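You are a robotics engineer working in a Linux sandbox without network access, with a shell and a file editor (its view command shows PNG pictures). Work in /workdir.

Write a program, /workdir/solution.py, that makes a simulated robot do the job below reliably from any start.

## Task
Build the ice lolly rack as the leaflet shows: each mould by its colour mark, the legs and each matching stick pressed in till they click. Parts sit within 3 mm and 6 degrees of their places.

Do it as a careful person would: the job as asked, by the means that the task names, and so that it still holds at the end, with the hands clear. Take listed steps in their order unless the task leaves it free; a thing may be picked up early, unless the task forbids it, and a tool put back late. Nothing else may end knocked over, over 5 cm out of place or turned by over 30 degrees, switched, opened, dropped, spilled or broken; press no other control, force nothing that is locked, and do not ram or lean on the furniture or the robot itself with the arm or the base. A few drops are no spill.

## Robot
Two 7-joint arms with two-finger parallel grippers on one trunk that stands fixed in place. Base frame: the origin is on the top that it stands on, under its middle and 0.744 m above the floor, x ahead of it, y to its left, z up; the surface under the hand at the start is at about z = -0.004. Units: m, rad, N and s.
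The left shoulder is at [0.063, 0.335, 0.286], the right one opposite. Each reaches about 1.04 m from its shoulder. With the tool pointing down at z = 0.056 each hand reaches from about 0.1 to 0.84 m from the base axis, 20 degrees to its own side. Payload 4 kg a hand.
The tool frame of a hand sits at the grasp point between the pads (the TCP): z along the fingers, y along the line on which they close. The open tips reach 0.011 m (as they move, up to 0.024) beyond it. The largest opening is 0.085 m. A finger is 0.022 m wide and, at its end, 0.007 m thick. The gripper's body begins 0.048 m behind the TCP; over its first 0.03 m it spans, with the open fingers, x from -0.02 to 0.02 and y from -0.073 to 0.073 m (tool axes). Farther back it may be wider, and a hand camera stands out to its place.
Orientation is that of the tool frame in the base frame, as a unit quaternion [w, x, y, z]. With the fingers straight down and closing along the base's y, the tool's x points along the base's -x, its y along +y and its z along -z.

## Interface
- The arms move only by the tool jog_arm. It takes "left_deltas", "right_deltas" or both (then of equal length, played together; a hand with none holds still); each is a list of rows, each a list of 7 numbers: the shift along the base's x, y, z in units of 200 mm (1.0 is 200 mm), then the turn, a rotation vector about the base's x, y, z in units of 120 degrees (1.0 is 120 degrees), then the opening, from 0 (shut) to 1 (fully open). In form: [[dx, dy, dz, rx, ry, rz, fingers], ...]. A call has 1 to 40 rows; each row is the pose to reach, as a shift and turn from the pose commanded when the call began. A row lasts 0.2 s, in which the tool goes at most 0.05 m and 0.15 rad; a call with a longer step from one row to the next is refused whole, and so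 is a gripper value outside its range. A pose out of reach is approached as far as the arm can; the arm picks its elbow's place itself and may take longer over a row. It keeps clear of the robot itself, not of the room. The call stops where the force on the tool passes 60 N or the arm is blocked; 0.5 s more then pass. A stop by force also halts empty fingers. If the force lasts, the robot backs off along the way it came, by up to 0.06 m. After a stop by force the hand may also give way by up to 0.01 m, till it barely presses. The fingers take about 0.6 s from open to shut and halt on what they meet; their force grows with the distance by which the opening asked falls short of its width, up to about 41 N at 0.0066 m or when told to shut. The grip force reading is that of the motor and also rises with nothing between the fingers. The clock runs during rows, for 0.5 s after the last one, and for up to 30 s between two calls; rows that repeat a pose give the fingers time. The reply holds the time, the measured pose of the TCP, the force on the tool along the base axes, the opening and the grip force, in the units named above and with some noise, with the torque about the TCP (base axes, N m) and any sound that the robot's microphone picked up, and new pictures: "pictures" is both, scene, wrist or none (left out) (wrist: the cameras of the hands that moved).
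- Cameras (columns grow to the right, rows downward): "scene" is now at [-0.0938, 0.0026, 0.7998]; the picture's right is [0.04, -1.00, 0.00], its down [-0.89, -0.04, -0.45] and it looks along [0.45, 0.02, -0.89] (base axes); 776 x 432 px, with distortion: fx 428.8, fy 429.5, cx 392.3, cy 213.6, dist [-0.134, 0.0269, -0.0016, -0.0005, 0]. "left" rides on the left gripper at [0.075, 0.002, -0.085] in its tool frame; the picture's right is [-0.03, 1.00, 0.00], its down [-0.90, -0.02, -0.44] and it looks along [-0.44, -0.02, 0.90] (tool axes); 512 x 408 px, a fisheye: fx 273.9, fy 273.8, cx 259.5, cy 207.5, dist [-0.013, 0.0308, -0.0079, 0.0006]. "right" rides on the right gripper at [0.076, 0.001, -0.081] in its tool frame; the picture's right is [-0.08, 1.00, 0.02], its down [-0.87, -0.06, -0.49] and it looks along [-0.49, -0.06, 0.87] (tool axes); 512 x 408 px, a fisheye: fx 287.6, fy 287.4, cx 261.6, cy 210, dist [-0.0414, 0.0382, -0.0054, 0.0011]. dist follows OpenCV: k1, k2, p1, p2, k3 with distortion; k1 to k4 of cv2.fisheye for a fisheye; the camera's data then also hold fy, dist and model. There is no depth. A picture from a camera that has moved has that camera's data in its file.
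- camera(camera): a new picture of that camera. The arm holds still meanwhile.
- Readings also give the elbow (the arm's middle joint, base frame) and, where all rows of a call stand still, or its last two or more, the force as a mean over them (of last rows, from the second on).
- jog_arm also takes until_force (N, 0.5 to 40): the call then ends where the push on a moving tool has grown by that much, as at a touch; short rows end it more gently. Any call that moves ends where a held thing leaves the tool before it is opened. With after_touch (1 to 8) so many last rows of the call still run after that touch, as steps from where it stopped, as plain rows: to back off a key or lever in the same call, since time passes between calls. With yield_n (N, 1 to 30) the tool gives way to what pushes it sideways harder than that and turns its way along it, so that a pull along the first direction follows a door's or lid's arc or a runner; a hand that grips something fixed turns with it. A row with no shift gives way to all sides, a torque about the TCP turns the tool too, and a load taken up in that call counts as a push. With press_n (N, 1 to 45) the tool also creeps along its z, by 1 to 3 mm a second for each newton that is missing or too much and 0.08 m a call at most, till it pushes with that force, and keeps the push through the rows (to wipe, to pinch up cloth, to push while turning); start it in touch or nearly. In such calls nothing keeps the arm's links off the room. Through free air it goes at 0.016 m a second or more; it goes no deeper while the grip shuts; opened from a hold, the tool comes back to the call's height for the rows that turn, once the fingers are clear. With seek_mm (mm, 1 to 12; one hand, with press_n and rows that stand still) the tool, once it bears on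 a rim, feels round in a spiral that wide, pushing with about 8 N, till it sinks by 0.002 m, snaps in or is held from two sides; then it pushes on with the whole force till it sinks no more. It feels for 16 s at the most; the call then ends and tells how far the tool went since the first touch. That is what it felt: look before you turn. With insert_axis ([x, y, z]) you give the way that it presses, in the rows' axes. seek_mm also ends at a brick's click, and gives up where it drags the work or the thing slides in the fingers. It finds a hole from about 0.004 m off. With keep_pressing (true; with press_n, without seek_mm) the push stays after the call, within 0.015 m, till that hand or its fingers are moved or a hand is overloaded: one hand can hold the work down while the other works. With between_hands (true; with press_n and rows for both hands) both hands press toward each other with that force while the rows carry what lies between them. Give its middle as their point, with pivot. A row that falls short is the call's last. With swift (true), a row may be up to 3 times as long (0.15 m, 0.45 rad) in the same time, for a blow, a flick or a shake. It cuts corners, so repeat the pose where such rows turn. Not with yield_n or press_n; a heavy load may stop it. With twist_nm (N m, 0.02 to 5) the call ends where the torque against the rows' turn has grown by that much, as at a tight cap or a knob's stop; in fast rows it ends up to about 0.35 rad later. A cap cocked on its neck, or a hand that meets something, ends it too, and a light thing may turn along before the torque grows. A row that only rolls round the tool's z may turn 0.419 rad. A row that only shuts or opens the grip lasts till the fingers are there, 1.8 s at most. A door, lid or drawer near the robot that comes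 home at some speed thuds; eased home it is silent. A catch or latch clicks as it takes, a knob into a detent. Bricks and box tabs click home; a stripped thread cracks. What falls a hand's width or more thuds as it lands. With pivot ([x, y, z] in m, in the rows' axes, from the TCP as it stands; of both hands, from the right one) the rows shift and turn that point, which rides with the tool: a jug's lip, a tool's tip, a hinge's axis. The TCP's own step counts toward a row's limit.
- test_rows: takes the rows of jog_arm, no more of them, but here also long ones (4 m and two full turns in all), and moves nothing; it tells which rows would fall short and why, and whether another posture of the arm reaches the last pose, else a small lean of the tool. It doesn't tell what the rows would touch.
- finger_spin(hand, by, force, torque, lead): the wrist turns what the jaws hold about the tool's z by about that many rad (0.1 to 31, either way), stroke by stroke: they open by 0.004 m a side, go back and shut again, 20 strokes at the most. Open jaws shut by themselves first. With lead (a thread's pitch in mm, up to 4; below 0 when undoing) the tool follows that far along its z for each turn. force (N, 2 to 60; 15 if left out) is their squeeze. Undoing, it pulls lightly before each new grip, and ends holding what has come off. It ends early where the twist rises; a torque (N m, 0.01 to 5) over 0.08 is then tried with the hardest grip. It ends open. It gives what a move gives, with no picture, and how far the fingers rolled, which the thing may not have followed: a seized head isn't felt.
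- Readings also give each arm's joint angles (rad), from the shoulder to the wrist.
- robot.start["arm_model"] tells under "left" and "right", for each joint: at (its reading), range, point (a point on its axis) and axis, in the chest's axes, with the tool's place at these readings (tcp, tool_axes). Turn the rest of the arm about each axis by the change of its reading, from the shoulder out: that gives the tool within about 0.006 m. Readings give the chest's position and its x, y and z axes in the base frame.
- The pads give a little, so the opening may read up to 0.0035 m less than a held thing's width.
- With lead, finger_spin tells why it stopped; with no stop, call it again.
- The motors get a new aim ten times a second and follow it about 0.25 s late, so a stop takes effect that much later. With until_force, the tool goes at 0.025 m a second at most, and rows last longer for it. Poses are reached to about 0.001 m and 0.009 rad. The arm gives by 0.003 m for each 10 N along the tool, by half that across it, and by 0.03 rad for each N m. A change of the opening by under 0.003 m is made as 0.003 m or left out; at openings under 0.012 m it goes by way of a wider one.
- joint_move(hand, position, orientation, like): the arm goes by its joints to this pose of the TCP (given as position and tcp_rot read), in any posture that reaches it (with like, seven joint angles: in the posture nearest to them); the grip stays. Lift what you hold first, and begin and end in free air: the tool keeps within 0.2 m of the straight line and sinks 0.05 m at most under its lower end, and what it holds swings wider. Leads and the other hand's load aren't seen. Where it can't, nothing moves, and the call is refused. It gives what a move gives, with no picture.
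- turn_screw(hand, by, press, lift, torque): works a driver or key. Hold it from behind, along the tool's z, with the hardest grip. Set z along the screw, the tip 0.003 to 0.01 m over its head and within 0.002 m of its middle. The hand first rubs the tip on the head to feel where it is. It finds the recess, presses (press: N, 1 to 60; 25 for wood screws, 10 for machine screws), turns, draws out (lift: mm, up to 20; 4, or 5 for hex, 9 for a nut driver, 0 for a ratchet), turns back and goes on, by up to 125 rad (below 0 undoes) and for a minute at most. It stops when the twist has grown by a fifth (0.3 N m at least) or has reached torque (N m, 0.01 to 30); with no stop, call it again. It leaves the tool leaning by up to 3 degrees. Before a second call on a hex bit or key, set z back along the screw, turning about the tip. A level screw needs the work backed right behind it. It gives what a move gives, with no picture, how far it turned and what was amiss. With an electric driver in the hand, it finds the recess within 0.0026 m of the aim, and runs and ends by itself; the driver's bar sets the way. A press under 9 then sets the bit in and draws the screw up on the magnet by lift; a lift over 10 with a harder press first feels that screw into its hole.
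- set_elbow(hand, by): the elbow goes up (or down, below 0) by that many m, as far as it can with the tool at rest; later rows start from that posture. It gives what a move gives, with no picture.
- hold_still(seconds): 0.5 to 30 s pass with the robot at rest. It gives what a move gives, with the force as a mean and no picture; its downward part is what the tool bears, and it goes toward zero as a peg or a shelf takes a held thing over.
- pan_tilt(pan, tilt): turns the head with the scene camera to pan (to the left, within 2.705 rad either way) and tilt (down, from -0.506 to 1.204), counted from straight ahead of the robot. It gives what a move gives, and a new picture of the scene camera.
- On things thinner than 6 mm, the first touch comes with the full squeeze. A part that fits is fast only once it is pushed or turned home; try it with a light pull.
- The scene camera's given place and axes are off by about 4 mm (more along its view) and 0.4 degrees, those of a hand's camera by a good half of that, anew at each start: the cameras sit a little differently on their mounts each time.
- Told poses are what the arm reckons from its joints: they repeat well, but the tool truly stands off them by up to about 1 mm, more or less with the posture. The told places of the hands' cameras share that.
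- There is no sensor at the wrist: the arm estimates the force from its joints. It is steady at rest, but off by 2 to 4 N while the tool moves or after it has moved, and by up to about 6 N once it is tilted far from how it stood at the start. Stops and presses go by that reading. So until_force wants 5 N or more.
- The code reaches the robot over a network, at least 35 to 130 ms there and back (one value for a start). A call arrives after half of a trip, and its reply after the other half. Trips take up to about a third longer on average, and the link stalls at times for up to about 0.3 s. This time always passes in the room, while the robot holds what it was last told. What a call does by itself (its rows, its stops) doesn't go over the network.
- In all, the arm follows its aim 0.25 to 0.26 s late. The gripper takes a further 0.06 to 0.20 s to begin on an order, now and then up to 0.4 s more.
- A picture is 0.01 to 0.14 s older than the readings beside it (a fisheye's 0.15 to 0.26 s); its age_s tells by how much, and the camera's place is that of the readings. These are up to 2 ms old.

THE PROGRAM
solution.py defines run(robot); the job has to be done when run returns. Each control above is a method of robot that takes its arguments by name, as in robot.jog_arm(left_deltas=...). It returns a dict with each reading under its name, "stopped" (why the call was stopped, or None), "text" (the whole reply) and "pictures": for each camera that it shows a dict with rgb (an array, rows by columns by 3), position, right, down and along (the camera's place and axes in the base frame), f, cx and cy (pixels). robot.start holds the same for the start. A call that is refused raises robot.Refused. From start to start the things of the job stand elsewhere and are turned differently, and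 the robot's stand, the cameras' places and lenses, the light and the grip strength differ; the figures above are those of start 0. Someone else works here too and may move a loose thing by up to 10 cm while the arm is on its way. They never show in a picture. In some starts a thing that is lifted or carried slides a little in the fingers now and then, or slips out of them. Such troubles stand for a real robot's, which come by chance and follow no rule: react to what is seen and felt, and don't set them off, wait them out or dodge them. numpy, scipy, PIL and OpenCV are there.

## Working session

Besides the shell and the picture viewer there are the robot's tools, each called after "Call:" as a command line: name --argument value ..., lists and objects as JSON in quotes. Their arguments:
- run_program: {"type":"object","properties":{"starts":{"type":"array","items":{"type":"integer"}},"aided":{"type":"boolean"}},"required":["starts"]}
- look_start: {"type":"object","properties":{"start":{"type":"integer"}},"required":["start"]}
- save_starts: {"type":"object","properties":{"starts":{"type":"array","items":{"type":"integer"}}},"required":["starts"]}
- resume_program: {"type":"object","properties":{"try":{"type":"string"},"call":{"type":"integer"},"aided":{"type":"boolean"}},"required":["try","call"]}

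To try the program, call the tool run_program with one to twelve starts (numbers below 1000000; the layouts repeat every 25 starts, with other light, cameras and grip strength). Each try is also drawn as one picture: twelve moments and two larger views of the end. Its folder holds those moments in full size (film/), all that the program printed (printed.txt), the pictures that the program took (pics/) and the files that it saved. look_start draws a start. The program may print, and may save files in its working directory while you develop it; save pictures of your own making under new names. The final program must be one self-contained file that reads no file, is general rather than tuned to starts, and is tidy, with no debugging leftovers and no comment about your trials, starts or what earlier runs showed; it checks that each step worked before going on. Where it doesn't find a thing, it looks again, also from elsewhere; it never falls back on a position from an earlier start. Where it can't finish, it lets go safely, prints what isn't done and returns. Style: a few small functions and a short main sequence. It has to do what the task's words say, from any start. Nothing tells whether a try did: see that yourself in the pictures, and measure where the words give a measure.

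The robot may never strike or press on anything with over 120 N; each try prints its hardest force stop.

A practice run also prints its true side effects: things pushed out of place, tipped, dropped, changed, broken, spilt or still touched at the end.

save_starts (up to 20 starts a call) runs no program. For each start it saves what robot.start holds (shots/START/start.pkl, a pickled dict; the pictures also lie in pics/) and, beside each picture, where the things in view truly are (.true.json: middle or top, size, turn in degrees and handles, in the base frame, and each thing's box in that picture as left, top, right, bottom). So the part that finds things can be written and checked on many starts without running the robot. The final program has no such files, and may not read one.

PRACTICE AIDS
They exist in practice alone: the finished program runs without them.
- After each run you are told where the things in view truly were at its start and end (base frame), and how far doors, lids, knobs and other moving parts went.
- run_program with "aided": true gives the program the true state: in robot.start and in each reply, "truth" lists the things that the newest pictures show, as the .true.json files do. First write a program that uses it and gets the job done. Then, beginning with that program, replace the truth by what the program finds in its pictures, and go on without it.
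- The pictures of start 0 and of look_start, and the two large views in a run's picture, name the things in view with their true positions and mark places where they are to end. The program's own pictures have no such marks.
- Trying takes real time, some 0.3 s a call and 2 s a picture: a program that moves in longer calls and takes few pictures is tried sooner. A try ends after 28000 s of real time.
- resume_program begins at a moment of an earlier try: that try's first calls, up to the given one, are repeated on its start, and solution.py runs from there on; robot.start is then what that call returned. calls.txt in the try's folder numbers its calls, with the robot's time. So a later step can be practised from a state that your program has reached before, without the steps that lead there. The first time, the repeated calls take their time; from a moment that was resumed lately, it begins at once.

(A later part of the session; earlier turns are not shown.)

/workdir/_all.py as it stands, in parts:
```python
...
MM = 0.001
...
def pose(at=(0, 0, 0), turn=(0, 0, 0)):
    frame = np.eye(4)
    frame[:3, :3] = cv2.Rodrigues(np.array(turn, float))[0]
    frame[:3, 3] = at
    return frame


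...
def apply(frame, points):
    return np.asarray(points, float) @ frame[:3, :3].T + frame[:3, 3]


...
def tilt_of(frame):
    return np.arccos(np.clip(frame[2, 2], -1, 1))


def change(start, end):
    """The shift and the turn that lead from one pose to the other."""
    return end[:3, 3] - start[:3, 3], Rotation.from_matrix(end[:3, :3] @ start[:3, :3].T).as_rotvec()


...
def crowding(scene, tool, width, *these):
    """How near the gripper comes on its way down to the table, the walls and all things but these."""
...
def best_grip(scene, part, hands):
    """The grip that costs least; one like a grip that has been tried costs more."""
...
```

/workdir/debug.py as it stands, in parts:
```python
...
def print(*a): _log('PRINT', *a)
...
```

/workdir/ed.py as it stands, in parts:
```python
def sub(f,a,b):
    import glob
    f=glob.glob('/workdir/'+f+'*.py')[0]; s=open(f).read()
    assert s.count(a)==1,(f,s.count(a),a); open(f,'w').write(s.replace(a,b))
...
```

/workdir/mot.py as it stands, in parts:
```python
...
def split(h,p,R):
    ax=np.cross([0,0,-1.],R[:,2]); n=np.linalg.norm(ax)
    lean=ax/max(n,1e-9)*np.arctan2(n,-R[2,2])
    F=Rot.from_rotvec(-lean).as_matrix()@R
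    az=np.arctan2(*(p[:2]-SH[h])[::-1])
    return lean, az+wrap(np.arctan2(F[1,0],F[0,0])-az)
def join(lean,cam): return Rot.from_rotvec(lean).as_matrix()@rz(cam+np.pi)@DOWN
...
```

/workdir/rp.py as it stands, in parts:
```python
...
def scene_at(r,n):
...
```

```bash
cd /workdir && cat gp.py rp.py ed.py dd.py off.sh; for r in 025 026 027 028; do python gp.py $r; done 2>&1 | cut -c1-170 | head -150
```

```text
import sys,glob,re
for f in sorted(sum([glob.glob(f'runs/{r}_start*/log.txt') for r in sys.argv[1:]],[])):
    L=open(f).read().split('\n'); last=None
    for i,l in enumerate(L):
        if '  grip ' in l and 'NONE' not in l: last=l
        if ('grasped' in l or 'fingers missed' in l or 'in the way' in l) and last and (' carry ' in last or ' pass ' in last):
            after=[x for x in L[i+1:i+6] if 'PRINT' in x]
            m=re.search(r'grip (.*?) (left|right) .*tilt ([\d.]+)\) w ([\d.]+) cost ([\d.]+) crowd ([\d.]+) out (\[.*?\]) \S+ (\w+) at (\[.*?\])',last)
            if m.group(8)=='pass' and 'grasped' in l and not after and abs(float(l.split()[-3])*1e3-float(m.group(4)))<2: continue
            print(f[5:17],l.split()[0],*m.groups(),'|',l.split()[-3] if 'grasped' in l else 'MISS', after[0][10:60] if after else '')
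from dev import *
import _all
class Fake:
    start=pickle.load(open('/workdir/shots/0/start.pkl','rb'))
def rundir(r): return sorted(glob.glob(f'/workdir/runs/*{r}' if 'start' in str(r) else f'/workdir/runs/*_start{r}/ground.pkl'))[-1].replace('/ground.pkl','')
def raw(r,n): return pickle.load(open(f'{rundir(r)}/v{n:03d}.pkl','rb'))
def count(r): return len(glob.glob(rundir(r)+'/v*.pkl'))
def getview(r,n):
    P=raw(r,n); P['rgb']=cv2.imdecode(P['rgb'],1); v=View(P,P['tool'],P['opening']); v.P=P; v.n=n
    e=raw(r,min(count(r),max(n,6)))['state']['hands'][P['hand']]['error']; v.frame=pose(-v.tool[:3,:3]@e)@v.told; return v
def getviews(r,a,b): return [getview(r,n) for n in range(a,b+1)]
def scene_at(r,n):
    st=raw(r,n)['state']; sc=Scene(Fake); sc.table,sc.middle=st['table'],st['middle']; size=sc.size=st['size']
    sc.base=make_base(size); sc.base.frame=st['things'][0][1]
    sc.stand,plate=make_stand(size),make_plate(size,sc.base)
    sc.legs=[make_leg(size,sc.base,k) for k in st.get('sockets',SOCKETS)]; sc.moulds=[make_mould(size,plate,c) for c in HUES]; sc.sticks=[make_stick(size,m,c) for m,c in zip(sc.moulds,HUES)]
    sc.plate, sc.site = plate, make_site(size, sc.base)
    sc.things=[sc.base,make_leaflet(),sc.stand]+sc.parts
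    for t,(name,F,inr) in zip(sc.things,st['things']):
        assert t.name==name; t.frame=F
        t.built=inr
    for h in sc.hands:
        H=st['hands'][h.name]; h.aim=H['aim']; h.hold=H['hold']; h.part=None if H['part'] is None else sc.things[H['part']]
    sc.room = level(sc.things[1].frame[:3, 3], bearing(sc.things[1].frame[:, 0]))
    if os.path.exists(rundir(r)+'/ground.pkl'): sc.bare,sc.spots=pickle.load(open(rundir(r)+'/ground.pkl','rb'))
    sc.get=lambda n:[t for t in sc.things if t.name==n][0]
    return sc
def pf(F): return 'None' if F is None else f"({F[0,3]*1e3:.1f},{F[1,3]*1e3:.1f},{F[2,3]*1e3:.1f} yaw {np.degrees(bearing(F[:,0])):.1f} tilt {np.degrees(tilt_of(F)):.1f})"
if __name__=='__main__':
    # rp.py run scale cols n1 n2 ... [name filter]
    r=sys.argv[1]; scale=float(sys.argv[2]); cols=int(sys.argv[3]); ns=[int(a) for a in sys.argv[4:] if a.isdigit()]; names=[a for a in sys.argv[4:] if not a.isdigit()]
    ims=[]
    for n in ns:
        v=getview(r,n); items=[]
        if names:
            sc=scene_at(r,n) if len(v.P['state']['things'])>5 and v.P['state']['things'][2][1] is not None else scene_at(r,18) if count(r)>17 else pickle.load(open(f'sv/{r[-3:]}.pkl','rb')); sc.screened([v],*[t for t in sc.others() if any(k in t.name or k=='all' for k in names)]); items=[((t.look if t.stands else t.fallen or t.look).shape,t.frame) for t in sc.others() if any(k in t.name or k=='all' for k in names)]
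        ims.append(label(draw(v,items,scale)[::-1,::-1],n))
    sheet(ims,cols)
def crop(v,items,at,half=60,scale=4,gain=130):
    i=draw(v,items,scale,gain); u,w=(v.project(np.array(at))*scale).astype(int); h=int(half*scale)
    i=cv2.copyMakeBorder(i,h,h,h,h,cv2.BORDER_CONSTANT); u=np.clip(u,0,512*scale-1); w=np.clip(w,0,408*scale-1); return i[int(w):int(w)+2*h,int(u):int(u)+2*h][::-1,::-1]
def truth_of(v,name):
    ts=[t for t in v.P['truth'] or [] if name in t['name']]; return ts[0] if ts else None
def sub(f,a,b):
    import glob
    f=glob.glob('/workdir/'+f+'*.py')[0]; s=open(f).read()
    assert s.count(a)==1,(f,s.count(a),a); open(f,'w').write(s.replace(a,b))
def cut(f,a,b,new):
    import glob; f=glob.glob('/workdir/'+f+'*.py')[0]; s=open(f).read(); i=s.index(a); j=len(s) if b is None else s.index(b,i); open(f,'w').write(s[:i]+new+s[j:])
from rp import *
import re,ast
def cases(kind):
    out=[]
    for d in sorted(glob.glob('/workdir/runs/029_start*')):
        first=None
        for l in open(d+'/log.txt'):
            if ' DROP ' in l: w=l.split(); name,first=w[3],int(w[4]); at=np.array(l[l.rindex('[')+1:l.rindex(']')].split(),float)
            if ' TRUE ' in l and name==kind: out.append((d.split('/')[-1],first,at,int(l.split()[3]),ast.literal_eval(l[l.index('{'):])))
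    return out
if __name__=='__main__':
    ims=[]
    for k,(r,first,at,n,t) in enumerate(cases(sys.argv[1])):
        v=getview(r,n+1); print(k,r[-3:],t['centre'],t['tilt'],'away',round(norm((at-t['centre'])[:2]),2))
        ims.append(label(crop(v,[],t['centre'],*((70,1.6) if sys.argv[1]=='leg' else (150,1.2))),f"{k} t{t['tilt']}"))
    sheet(ims,7 if sys.argv[1]=='leg' else 4)
# off.sh script starts... : runs script on two cores
s=$1; shift; a=""; b=""; k=0; for x in "$@"; do if [ $((k%2)) = 0 ]; then a="$a $x"; else b="$b $x"; fi; k=$((k+1)); done
python -c "import dev"; (OMP_NUM_THREADS=1 python $s $a > a.txt 2>&1 & OMP_NUM_THREADS=1 python $s $b > b.txt 2>&1; wait); for f in a.txt b.txt; do if grep -q Traceback $f; then tail -7 $f; else grep -v REACH $f; fi; done
025_start114 [452 teal stick left 180.0 22.5 4.69 0.61 [43. 22.] carry [ 0. -3. 29.] | 0.0243 
025_start114 [614 blue stick left 167.4 14.6 2.43 0.00 [0. 0.] carry [ -1. -10. -50.] | 0.0141 
025_start114 [742 pink stick left 180.0 55.9 3.21 0.00 [ -0. -10.] carry [ -3. -13.   9.] | 0.0557 
025_start114 [864 orange stick left 180.0 14.5 0.23 0.01 [0. 0.] pass [ -0.  -9. -40.] | 0.0144  PRINT the orange stick slipped out of the fingers
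025_start114 [897 orange stick left 167.4 14.6 2.01 0.09 [ 26. -15.] pass [  1.  -4. -49.] | MISS 
025_start114 [910 orange stick left 167.4 14.6 2.04 0.35 [30.  0.] pass [  1.  -9. -47.] | MISS 
025_start114 [923 orange stick left 167.4 14.6 2.33 0.10 [ 26. -15.] pass [  1.  -9. -47.] | MISS 
025_start114 [938 orange stick left 180.0 14.4 2.33 0.00 [ 15. -26.] carry [  0.  -9. -36.] | 0.0141 
025_start200 [99 pink stick left 180.0 60.0 2.44 0.01 [-40.   0.] carry [  0. -14.   9.] | 0.0595 
025_start200 [171 orange stick left 154.8 62.0 3.19 0.02 [0. 0.] carry [ -9. -16.  21.] | 0.0601 
025_start200 [554 blue stick left 167.4 15.3 0.71 0.01 [-25. -43.] pass [  1. -10. -45.] | 0.0148  PRINT the blue stick is caught; trying again
025_start200 [573 blue stick left 167.4 15.3 0.47 0.01 [-17. -10.] pass [  1. -10. -40.] | 0.0044 
025_start200 [833 yellow stick left 180.0 15.0 3.07 0.00 [  28. -101.] carry [  0.  -9. -51.] | 0.0148 
025_start200 [878 yellow stick left 180.0 15.2 0.23 0.01 [0. 0.] pass [  0.  -9. -40.] | MISS 
025_start201 [515 purple stick left 180.0 20.4 3.05 0.07 [ 5. -9.] carry [-0. -5. 33.] | 0.022 
025_start201 [613 pink stick left 180.0 65.1 3.19 0.10 [-9. -5.] carry [-16. -18. -19.] | 0.0493  PRINT the pink stick is caught; trying again
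025_start201 [633 pink stick left 180.0 65.2 3.72 0.19 [-10. -17.] carry [-12. -19. -17.] | 0.0651 
025_start206 [623 purple stick left 167.4 77.5 3.53 0.17 [ 52. -30.] carry [-11. -21. -25.] | 0.0759 
025_start207 [180 pink stick left 167.4 66.1 3.45 0.18 [0. 0.] carry [  8. -17. -19.] | 0.0428 
025_start207 [544 purple stick left 180.0 13.0 2.33 0.00 [9. 5.] carry [  0.  -9. -37.] | 0.0128 
025_start208 [470 teal stick left 180.0 23.0 2.32 0.01 [50. -0.] carry [ 0. -9. 29.] | 0.0248 
025_start208 [733 yellow stick left 180.0 75.3 2.95 0.03 [0. 0.] carry [ 10. -22. -21.] | 0.0759 
025_start215 [130 pink stick left 180.0 52.5 2.19 0.07 [0. 0.] carry [ -1. -14.   4.] | MISS 
025_start215 [145 pink stick left 180.0 52.5 2.21 0.00 [0. 0.] carry [ -0. -10.  13.] | 0.0525 
025_start215 [564 blue stick left 180.0 67.8 3.02 0.01 [-20.   0.] carry [ -9. -19. -21.] | 0.0683 
025_start215 [830 yellow stick left 180.0 52.6 2.26 0.00 [ 35. -20.] carry [ -1. -13.   9.] | 0.0525 
025_start217 [472 blue stick left 180.0 57.3 2.17 0.00 [0. 0.] carry [ -1. -13.  13.] | 0.0563 
025_start217 [597 pink stick left 180.0 72.8 2.89 0.03 [-9. -5.] carry [ 13. -21. -20.] | 0.072 
025_start217 [720 orange stick left 167.4 14.6 0.55 0.00 [0. 0.] pass [ -1.  -9. -30.] | 0.004 
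025_start219 [398 teal mould left 180.0 34.2 2.03 0.00 [0. 0.] carry [ 11.  -0. -17.] | MISS 
025_start219 [430 teal mould left 180.0 34.2 2.05 0.00 [0. 0.] carry [  7.  -0. -31.] | MISS 
025_start219 [445 teal mould left 180.0 34.5 2.06 0.00 [0. 0.] carry [ 13.  -0. -21.] | 0.0252 
025_start219 [489 teal mould left 167.4 23.8 0.39 0.00 [0. 0.] pass [ 12.  -0. -78.] | 0.0144 
025_start219 [528 teal mould left 167.4 23.9 0.38 0.00 [0. 0.] pass [ 10.  -0. -72.] | 0.0144 
025_start219 [568 teal mould left 180.0 24.9 0.55 0.00 [0. 0.] pass [ 13.   1. -67.] | 0.0148  PRINT the teal mould cannot be stood up; trying a
025_start219 [606 teal mould left 167.4 22.2 0.64 0.00 [0. 0.] pass [ 11.   0. -93.] | 0.0144 
025_start219 [643 teal mould left 180.0 25.8 0.70 0.00 [0. 0.] pass [ 12.  -0. -57.] | MISS 
025_start219 [659 teal mould left 180.0 23.3 0.83 0.01 [0. 0.] pass [ 10.   0. -77.] | 0.0144 
025_start219 [698 teal mould left 167.4 22.1 0.70 0.00 [0. 0.] pass [ 10.   0. -92.] | 0.0144 
025_start219 [738 teal mould left 167.4 22.8 0.94 0.00 [0. 0.] pass [ 11.  -0. -82.] | 0.0144 
025_start219 [776 teal mould left 167.4 25.5 0.61 0.00 [0. 0.] pass [ 16.  -1. -63.] | 0.0144  PRINT the teal mould cannot be stood up; trying a
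025_start219 [813 teal mould left 180.0 25.8 0.71 0.00 [0. 0.] pass [ 11.   0. -57.] | MISS 
025_start220 [508 blue stick left 180.0 53.8 2.14 0.00 [0. 0.] carry [  1. -14.   3.] | 0.0533 
025_start220 [658 pink stick left 141.5 7.7 4.11 0.31 [-20.   0.] carry [-7.  9. -1.] | 0.0086 
025_start222 [97 pink stick right 180.0 23.3 4.79 1.28 [-35. -20.] carry [ 0. -4. 32.] | 0.0252 
025_start222 [572 purple stick left 167.4 60.4 4.33 0.00 [50. -0.] carry [  7. -14.  25.] | 0.0588 
026_start205 [158 orange stick left 180.0 15.2 2.69 0.51 [0. 0.] carry [  1. -10. -55.] | 0.0148 
026_start209 [181 pink stick right 167.4 14.8 2.91 0.00 [-10.   0.] carry [ -0.  -9. -30.] | 0.0144 
026_start209 [223 orange stick left 180.0 76.6 2.98 0.08 [0. 0.] carry [ 17. -20. -28.] | 0.0764 
026_start211 [236 leg left 180.0 73.0 4.61 0.50 [-18. -13.] pass [  0. -10.  15.] | MISS 
026_start220 [145 pink stick left 180.0 55.7 3.57 0.07 [-20.   0.] carry [-11. -14.  26.] | 0.054 
027_start203 [518 blue stick left 180.0 21.9 2.23 0.00 [0. 0.] carry [ 1. -8. 27.] | 0.0235 
027_start203 [792 yellow stick left 180.0 21.9 2.31 0.00 [0. 0.] carry [-0. -8. 28.] | 0.0235 
027_start205 [207 orange stick left 180.0 15.1 2.79 0.61 [0. 0.] carry [  0.  -9. -55.] | 0.0148 PRINT the orange stick slipped out of the fingers;
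027_start205 [556 blue stick left 180.0 23.6 2.15 0.00 [0. 0.] carry [ 1. -9. 28.] | 0.0255 
027_start205 [653 purple stick left 180.0 60.2 2.24 0.00 [35. 20.] carry [  1. -14.   9.] | 0.0596 
027_start205 [746 pink stick left 180.0 23.6 2.41 0.14 [-26.  15.] carry [  1. -10.  29.] | MISS 
027_start205 [761 pink stick left 167.4 60.2 2.48 0.02 [-26.  15.] carry [  1. -14.   8.] | 0.0596 
027_start209 [182 pink stick right 167.4 14.8 2.90 0.00 [-10.   0.] carry [ -0.  -9. -29.] | 0.0144 
027_start209 [224 orange stick left 180.0 76.7 2.99 0.08 [0. 0.] carry [ 17. -20. -28.] | 0.076 
027_start209 [561 blue stick left 180.0 23.1 2.51 0.21 [-5.  9.] carry [-0. -9. 30.] | 0.0248 
027_start212 [533 pink stick right 180.0 73.1 3.73 0.02 [0. 0.] carry [ 10. -20. -22.] | 0.0729 
027_start213 [491 teal stick left 180.0 56.4 2.47 0.01 [26. 15.] carry [  1. -15.  -4.] | 0.0564 
027_start213 [672 pink stick left 167.4 56.4 3.80 0.12 [-50.  -0.] carry [ 1. -7. 11.] | 0.0564 
027_start219 [721 yellow stick left 167.4 15.0 1.92 0.92 [ 35. -20.] pass [ -0.  -9. -24.] | MISS 
027_start219 [736 yellow stick left 180.0 59.7 2.31 0.00 [ 35. -20.] carry [ -1. -14.   9.] | 0.0596 
027_start220 [139 pink stick left 180.0 55.7 3.61 0.15 [-20.   0.] carry [-11. -15.  26.] | 0.054 
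027_start220 [610 blue stick left 180.0 53.8 2.14 0.00 [0. 0.] carry [ -1. -14.   3.] | 0.0533 
027_start224 [176 orange stick left 180.0 23.3 2.29 0.00 [0. 0.] carry [-0. -9. 27.] | 0.0253 
027_start224 [537 purple stick left 180.0 59.4 2.33 0.00 [35. 20.] carry [  1. -15.   9.] | 0.0589 
028_start300 [96 pink stick left 180.0 59.9 2.55 0.03 [-50.  -0.] carry [  0. -14.   9.] | 0.0595 
028_start300 [138 orange stick left 167.4 61.0 3.07 0.09 [0. 0.] carry [  6. -16.  15.] | 0.0592 
028_start300 [214 leg right 142.2 48.9 5.44 0.08 [0. 0.] carry [ 35. -19.   0.] | MISS 
028_start301 [539 purple stick left 180.0 53.6 3.29 0.01 [ 5. -9.] carry [  7. -13.  23.] | 0.052  PRINT the purple stick is caught; trying again
028_start301 [638 pink stick left 180.0 65.5 3.33 0.16 [-9. -5.] carry [-12. -20. -16.] | 0.0296 
028_start306 [567 purple stick left 167.4 77.1 3.46 0.12 [50.  0.] carry [-12. -22. -25.] | 0.076 
028_start306 [791 yellow stick left 167.4 15.0 0.83 0.00 [0. 0.] pass [  0.  -9. -40.] | MISS 
028_start306 [821 yellow stick left 180.0 15.0 0.94 0.00 [0. 0.] pass [  0.  -9. -40.] | 0.0147  PRINT the yellow stick slipped out of the fingers
028_start306 [857 yellow stick left 180.0 15.1 2.05 0.01 [0. 0.] carry [ -1. -10. -29.] | 0.0147 
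028_start308 [317 leg left 142.2 43.0 7.98 3.02 [0. 0.] carry [-36. -20.   7.] | MISS 
028_start314 [451 teal stick left 167.4 57.7 6.35 0.00 [46. 12.] carry [-0. -5. 12.] | 0.0573 
028_start314 [556 blue stick left 180.0 14.6 2.09 0.00 [0. 0.] carry [ -1.  -9. -45.] | 0.0144 
028_start314 [687 pink stick left 180.0 73.2 3.00 0.10 [-9. -5.] carry [-13. -22. -20.] | 0.0724 
028_start316 [133 pink stick left 180.0 53.0 3.42 0.00 [0. 0.] carry [  8. -12.  24.] | 0.0511 
028_start316 [508 blue stick left 180.0 20.3 2.90 0.04 [-5.  9.] carry [ 0. -5. 32.] | 0.022 
028_start316 [815 orange stick left 180.0 66.7 3.35 0.10 [ -0. -10.] carry [ -5. -18. -18.] | 0.0661 
028_start316 [916 yellow stick left 180.0 13.2 2.10 0.03 [0. 0.] carry [ -2. -10. -40.] | 0.0129 
028_start317 [485 blue stick left 180.0 56.8 2.13 0.02 [0. 0.] carry [  0. -13.   8.] | 0.0564 
028_start317 [617 pink stick left 180.0 72.4 3.08 0.02 [-10. -17.] carry [ 12. -21. -20.] | 0.0719 
028_start317 [746 orange stick left 167.4 14.4 1.04 0.69 [0. 0.] pass [  1.  -9. -41.] | 0.004 
028_start318 [479 blue stick left 180.0 13.4 2.07 0.01 [0. 0.] carry [ -0.  -9. -40.] | 0.0132 
028_start318 [695 orange stick left 167.4 68.4 3.20 0.13 [0. 0.] carry [-11. -19. -22.] | 0.0683 
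028_start322 [143 pink stick right 167.4 59.2 4.11 0.23 [-30. -52.] carry [ -0. -10.   1.] | 0.0587 
028_start322 [599 purple stick left 167.4 60.4 3.88 0.12 [43. 25.] carry [  3. -14.  22.] | 0.0584 
028_start322 [817 yellow stick left 167.4 76.1 3.19 0.05 [0. 0.] carry [ 11. -22. -22.] | 0.0459 
028_start323 [137 pink stick left 180.0 58.0 2.97 0.05 [-9. -5.] carry [ -6. -15.  17.] | 0.0563 
028_start323 [575 blue stick left 167.4 72.6 3.10 0.01 [0. 0.] carry [-10. -20. -22.] | 0.0403 
```

```bash
cd /workdir; cat xd.py; cat dry.py sv.py
```

```text
def _run(robot):
    scene = Scene(robot)
    scene.survey()
    rng = np.random.default_rng(int(abs(scene.middle[0] * 1e7)))
    for part in scene.legs + [scene.plate]:
        try:
            hand = pick(scene, part)
            goal = hand.overhead(seating_pose(hand, part, hand.hold), HIGH)
            share = rng.uniform(0, 1); start = hand.aim
            mid = moved_to(goal if share > .5 else start, between(start, goal, share)[:3, 3])
            hand.travel(mid)
            hand.part = None; hand.jaws = 0.02
            hand.follow([moved_to(mid, between(start, goal, min(1.0, share + .4))[:3, 3])], 0.03)
            hand.set_jaws(0.03)
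            at = part.frame[:3, 3].copy(); part.frame = None
            _log('DROP', part.name, _D['n'] + 1, at)
            scene.circle(hand, at); scene.sweep()
            ts = [t for h in scene.hands for t in (h.reply.get('truth') or []) if part.name in t['name']] or [t for t in _D['truth'].values() if part.name in t['name']]
            ts = [t for t in ts if all(norm(np.subtract(t['centre'], c)) > 0.003 for c in _D.setdefault('done', []))]
            t = min(ts, key=lambda t: (t.get('tilt', 0) < 5 and part.name == 'leg', norm(np.subtract(t['centre'], at)[:2])))
            _D['done'].append(t['centre']); _log('TRUE', _D['n'] + 1, t)
            c = np.array(t['centre']); scene.circle(scene.nearest_hand(c), c)
        except Exception as e:
            _log('FAILED', repr(e))
# dry run of the job logic with a kinematic fake robot
from rp import *
import _all
class Dry:
    class Refused(Exception): pass
    def __init__(s,sc): s.sc=sc; s.rep=dict(Fake.start); s.cmd={h.name:h.aim for h in sc.hands}
    def joint_move(s,hand,position,orientation,like):
        s.rep=dict(s.rep); s.rep[hand+'_position']=position; s.rep[hand+'_tcp_rot']=orientation; s.cmd[hand]=pose(position,Rotation.from_quat(np.roll(orientation,-1)).as_rotvec())
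        if abs(like[3])>2.55 or abs(like[5])>2.03: print('      LIMIT',like)
        return s.rep
    def set_elbow(s,**k): return s.rep
    def jog_arm(s,**k):
        n='left' if 'left_deltas' in k else 'right'; rows=np.array(k[n+'_deltas']); h=getattr(s.sc,n); assert len(rows)<=40
        Fs=[s.cmd[n]]+[moved_to(pose(turn=r[3:6]*np.radians(120))@s.cmd[n],s.cmd[n][:3,3]+r[:3]*.2) for r in rows]
        for a,b in zip(Fs,Fs[1:]):
            d,t=change(a,b); assert norm(d)<=.05 and norm(t)<=.15,(d,t)
            w=norm(h.wrist(b))
            if not .243<w<.728: print('      REACH',n,round(w,3),pf(b))
        F=s.cmd[n]=Fs[-1]; r=dict(s.rep); r[n+'_position']=F[:3,3]; r[n+'_tcp_rot']=np.roll(Rotation.from_matrix(F[:3,:3]).as_quat(),1)
        r[n+'_opening']=max(rows[-1,6]*.085,getattr(s,'w',.005)); r[n+'_joint angles']=[0]*6+[-h.side*h.posture(F)[1]]; r['stopped']=None; r['heard']='snap' if k.get('press_n') else None; r[n+'_elbow']=h.shoulder; s.rep=r; return r
def dry(r,verbose=False):
    sc=pickle.load(open(f'sv/{r}.pkl','rb')); rb=Dry(sc)
    for h in sc.hands: h.robot=rb
    Hand.look=lambda s:None; Scene.check=lambda *a:True; Scene.search=lambda *a:None; Scene.screened=lambda *a:None; Scene.survey=lambda s:None; Scene.find_rack=lambda s:None
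    S=_all.Scene; mk=lambda robot:sc; mk.survey=S.survey; _all.Scene=mk
    g0=_all.grasp; l0=_all.lay_down
    def grasp(part,g):
        c=crowding(sc,g.tool,g.width)
        if verbose or g.cost>1 or g.purpose=='carry': print('  ',part.name,g.hand.name,g.purpose,pf(g.tool),f'w {g.width*1e3:.0f} cost {g.cost:.2f} crowd {c:.2f} twist {g.hand.posture(g.tool)[1]:.1f} at',(apply(inv(part.frame)@g.tool,(0,0,.024))*1e3).round(),'out',(change(g.tool,g.out@g.tool)[0][:2]*1e3).round(),round(np.degrees(bearing(g.out[:,0]))),'rack',sum(p.built for p in sc.parts))
        L=[l for l in sc.legs if l is not part and not l.built and l.frame is not None]
        if L:
            ts=[raised(g.tool,z) for z in (0,.03,.06)]; sh=gripper(min(g.width+PLAY,OPEN))
            if not part.stands: ts+=[between(raised(part.frame,SKIM),g.out@part.frame,k)@inv(part.frame)@g.tool for k in np.linspace(0,1,7)]
            m=min(l.gap(sh,t) for l in L for t in ts)
            if m<.012: print('   NEAR LEG',part.name,round(m*1e3,1))
        rb.w=g.width; g0(part,g)
    def lay(scene,hand):
        p=hand.part; l0(scene,hand); print('     laid',pf(p.frame),'gap %.0f'%(1e3*min(p.bulk.gap(t.bulk,inv(p.frame)@t.frame) for t in sc.others(p)+[replace(sc.site,frame=sc.site.place)])))
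    _all.grasp=grasp; _all.lay_down=lay; print(r,sc.middle); _all.run(rb); _all.Scene=S; _all.grasp=g0; _all.lay_down=l0
if __name__=='__main__':
    for r in sys.argv[1:]: dry(r)
# offline survey replay: sv.py out run...  -> states in sv/<run>.pkl
from rp import *
import _all
def resurvey(r):
    vs=getviews(r,1,17); sc=Scene(Fake); sc.overview=lambda:vs[:4]; sc.circle=lambda *a,**k:vs[4:7]; sc.sweep=lambda:vs[7:17]
    sup={}; old=_all.recognise
    def rec(th,*a): m=old(th,*a); sup[id(th)]=m.support; return m
    _all.recognise=rec; sc.survey(); _all.recognise=old
    del sc.overview,sc.circle,sc.sweep
    T={}
    for v in vs:
        for t in v.P['truth'] or []: T[t['name'],round(t['centre'][1],2) if 'leg' in t['name'] else 0]=t
    return sc,sup,list(T.values())
if __name__=='__main__':
  os.makedirs('sv',exist_ok=True)
  for r in sys.argv[1:]:
    sc,sup,T=resurvey(r); pickle.dump(sc,open(f'sv/{r}.pkl','wb')); out=[]
    for t in [sc.stand]+sc.parts:
        nm=t.name[:3]+t.name.split()[-1][0].upper()
        if t.frame is None: out.append(f'{nm}:MISSING({sup[id(t.look)]:.2f})'); continue
        pts=t.bulk.points; c=apply(t.frame,(pts.min(0)+pts.max(0))/2); ts=[x for x in T if t.name in x['name']]
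        e=min([norm(c-x['centre']) for x in ts],default=0)*1e3
        if e>5 or sup[id(t.look)]<t.look.enough+.1 or id(t.fallen) in sup: out.append(f'{nm}:{sup[id(t.look)]:.2f},{sup.get(id(t.fallen),0):.2f}/{e:.0f}mm')
    z0=min([x['foot_top_z'][0] for x in T if 'leg' in x['name']],default=0)-.005; s0=[x['size'][0]/.252 for x in T if 'plate' in x['name']]
    print(r,'table err %.1f'%((sc.table-z0)*1e3),'size err %.3f'%(sc.legs[0].width/.006-(s0[0] if s0 else 1)),*out,flush=True)
```

```bash
cd /workdir && cat dev.py && sed -i 's/t.fallen or t.look/t.fallen[0]/' rp.py && cat > e11.py <<'E'
from ed import sub, cut
sub('p6','''        height = min(z[padded & (np.abs(y - side) < MM)].mean() for side in (low, high))
        cost = 0.6 * bool(skew) + 100 * (0.026 - np.ptp(x[padded]) + high - low - np.ptp(y[core]))
        yield line @ pose((0, (low + high) / 2, height)), high - low, cost, None if skew else along
''','''        heights = [z[padded & (np.abs(y - side) < MM)].mean() for side in (low, high)]
        cost = 0.3 * bool(skew) + (np.ptp(heights) / 0.012) ** 2
        cost += 100 * (0.026 - np.ptp(x[padded]) + high - low - np.ptp(y[core]))
        yield line @ pose((0, (low + high) / 2, min(heights))), high - low, cost, None if skew else along
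''')
E
python e11.py && cat > t41.py <<'E'
from rp import *
import re
cases=[]
for f in sorted(sum([glob.glob(f'runs/{r}_start*/log.txt') for r in ('025','027','028')],[])):
    L=open(f).read().split('\n'); last=None; view=None
    for i,l in enumerate(L):
        if '  view ' in l: view=int(l.split()[3])
        if '  grip ' in l and 'NONE' not in l: last=l
        if 'grasped' in l and 'stick' in l and float(l.split()[-1])>0.064: cases.append((f.split('/')[1],view,' '.join(l.split()[3:5]),l.split()[-3:],last))
for k in map(int,sys.argv[1:]):
    if k>=len(cases): continue
    r,n,name,res,last=cases[k]
    if not os.path.exists(f'runs/{r}/v{n:03d}.pkl'): continue
    sc=scene_at(r,n); p=sc.get(name); g=best_grip(sc,p,sc.hands)
    if g.hand is None: print(r,n,'NONE'); continue
    print(r,n,name,res[0],res[2],f'tilt {np.degrees(tilt_of(p.frame)):.0f}','->',g.hand.name,f"t {np.degrees(tilt_of(g.tool)):.0f} w {g.width*1e3:.1f} cost {g.cost:.2f} crowd {crowding(sc, g.tool, g.width):.2f} out {(change(g.tool,g.out@g.tool)[0][:2]*1e3).round()} {g.purpose} at {(apply(inv(p.frame) @ g.tool, (0, 0, .024)) * 1e3).round()}",flush=True)
E
sh off.sh t41.py $(seq 0 19)
```

```text
import glob,pickle,sys,time,os
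src=''.join(open(f).read()+'\n\n' for f in sorted(glob.glob('/workdir/p[0-9]_*.py')))
if open('/workdir/_all.py').read()!=src: open('/workdir/_all.tmp%d'%os.getpid(),'w').write(src); os.replace('/workdir/_all.tmp%d'%os.getpid(),'/workdir/_all.py')
from _all import *
np.set_printoptions(suppress=True,precision=4,linewidth=200)
def load(f): return pickle.load(open(sorted(glob.glob(f))[0],'rb'))
def told(P):
    T=np.eye(4); T[:3,:3]=Rotation.from_matrix(np.column_stack([P['right'],P['down'],P['along']])).as_matrix(); T[:3,3]=P['position']; return T
def tool(P):
    T=np.eye(4); T[:3,3],T[:3,:3]=P['tool']; return T
def draw(view,items,scale=2,gain=130):
    i=cv2.resize(np.clip(view.rgb*gain,0,255).astype(np.uint8)[...,::-1],None,fx=scale,fy=scale,interpolation=cv2.INTER_CUBIC).copy()
    for shape,frame in items:
        p=apply(frame,shape.outline(apply(inv(frame),view.frame[:3,3]))[0]); uv=view.project(p); ok=view.sees(p,uv)
        for (u,v),k in zip((uv+0.5)*scale-0.5,ok):
            if abs(u)<5000 and abs(v)<5000: cv2.circle(i,(int(round(u)),int(round(v))),1 if scale>1.5 else 0,(0,255,255) if k else (255,0,255),-1)
    return i
def sheet(ims,cols,out='v/m.png'):
    h=max(i.shape[0] for i in ims); w=max(i.shape[1] for i in ims); M=np.zeros(((len(ims)+cols-1)//cols*h,cols*w,3),np.uint8)
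    for k,i in enumerate(ims): M[k//cols*h:k//cols*h+i.shape[0],k%cols*w:k%cols*w+i.shape[1]]=i if i.ndim==3 else i[...,None]
    cv2.imwrite(out,M)
def label(i,t): i=np.ascontiguousarray(i); cv2.putText(i,str(t),(3,14),0,0.5,(0,0,255),2); return i
GOOD=[s for s in range(100,125) if s not in (114,117,122)]
025_start201 80 pink stick 0.0493 0.0651 tilt 112 -> left t 180 w 50.5 cost 3.57 crowd 0.48 out [-5. -9.] carry at [ -3. -12.   9.]
025_start206 85 purple stick 0.0759 0.0775 tilt 106 -> left t 167 w 77.2 cost 4.16 crowd 0.14 out [50.  0.] carry at [-11. -21. -24.]
025_start208 92 yellow stick 0.0759 0.0753 tilt 108 -> left t 167 w 23.0 cost 3.03 crowd 0.12 out [0. 0.] carry at [ 0. -5. 32.]
025_start217 79 pink stick 0.072 0.0728 tilt 108 -> left t 180 w 74.3 cost 3.78 crowd 0.12 out [-10.  -0.] carry at [ -6. -19. -22.]
027_start212 73 pink stick 0.0729 0.0731 tilt 106 -> right t 180 w 17.1 cost 3.89 crowd 0.00 out [0. 0.] carry at [  2. -12. -56.]
028_start306 75 purple stick 0.076 0.0771 tilt 105 -> left t 167 w 76.9 cost 4.20 crowd 0.11 out [ 52. -30.] carry at [-12. -21. -24.]
028_start316 98 orange stick 0.0661 0.0667 tilt 106 -> left t 160 w 7.4 cost 3.56 crowd 0.21 out [  0. -10.] carry at [ 1.  9. -1.]
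028_start318 86 orange stick 0.0683 0.0684 tilt 107 -> left t 167 w 68.3 cost 4.02 crowd 0.16 out [0. 0.] carry at [-11. -20. -21.]
028_start323 80 blue stick 0.0403 0.0726 tilt 107 -> left t 167 w 22.1 cost 3.18 crowd 0.19 out [0. 0.] carry at [ 0. -4. 32.]
025_start201 82 pink stick 0.0651 0.0652 tilt 109 -> left t 180 w 50.1 cost 3.49 crowd 0.69 out [-9. -5.] carry at [ -3. -12.   8.]
025_start207 28 pink stick 0.0428 0.0661 tilt 106 -> left t 164 w 7.4 cost 3.50 crowd 0.47 out [0. 0.] carry at [-0.  8. -1.]
025_start215 79 blue stick 0.0683 0.0678 tilt 105 -> left t 180 w 13.2 cost 2.61 crowd 1.02 out [-20.  -0.] pass at [  0. -10. -50.]
027_start209 30 orange stick 0.076 0.0767 tilt 97 -> left t 180 w 76.8 cost 3.08 crowd 0.09 out [0. 0.] carry at [ 16. -20. -29.]
028_start301 80 pink stick 0.0296 0.0655 tilt 113 -> left t 180 w 51.2 cost 3.06 crowd 0.26 out [-9. -5.] carry at [ -2. -11.   9.]
028_start314 85 pink stick 0.0724 0.0732 tilt 108 -> left t 180 w 56.7 cost 2.82 crowd 0.00 out [  0. -10.] carry at [ -1. -13.   8.]
028_start317 79 pink stick 0.0719 0.0724 tilt 108 -> left t 155 w 14.5 cost 3.33 crowd 1.78 out [-10.  17.] pass at [  1. -10. -29.]
028_start322 95 yellow stick 0.0459 0.0761 tilt 107 -> left t 180 w 56.7 cost 3.10 crowd 0.03 out [0. 0.] carry at [-13. -15.  26.]
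```

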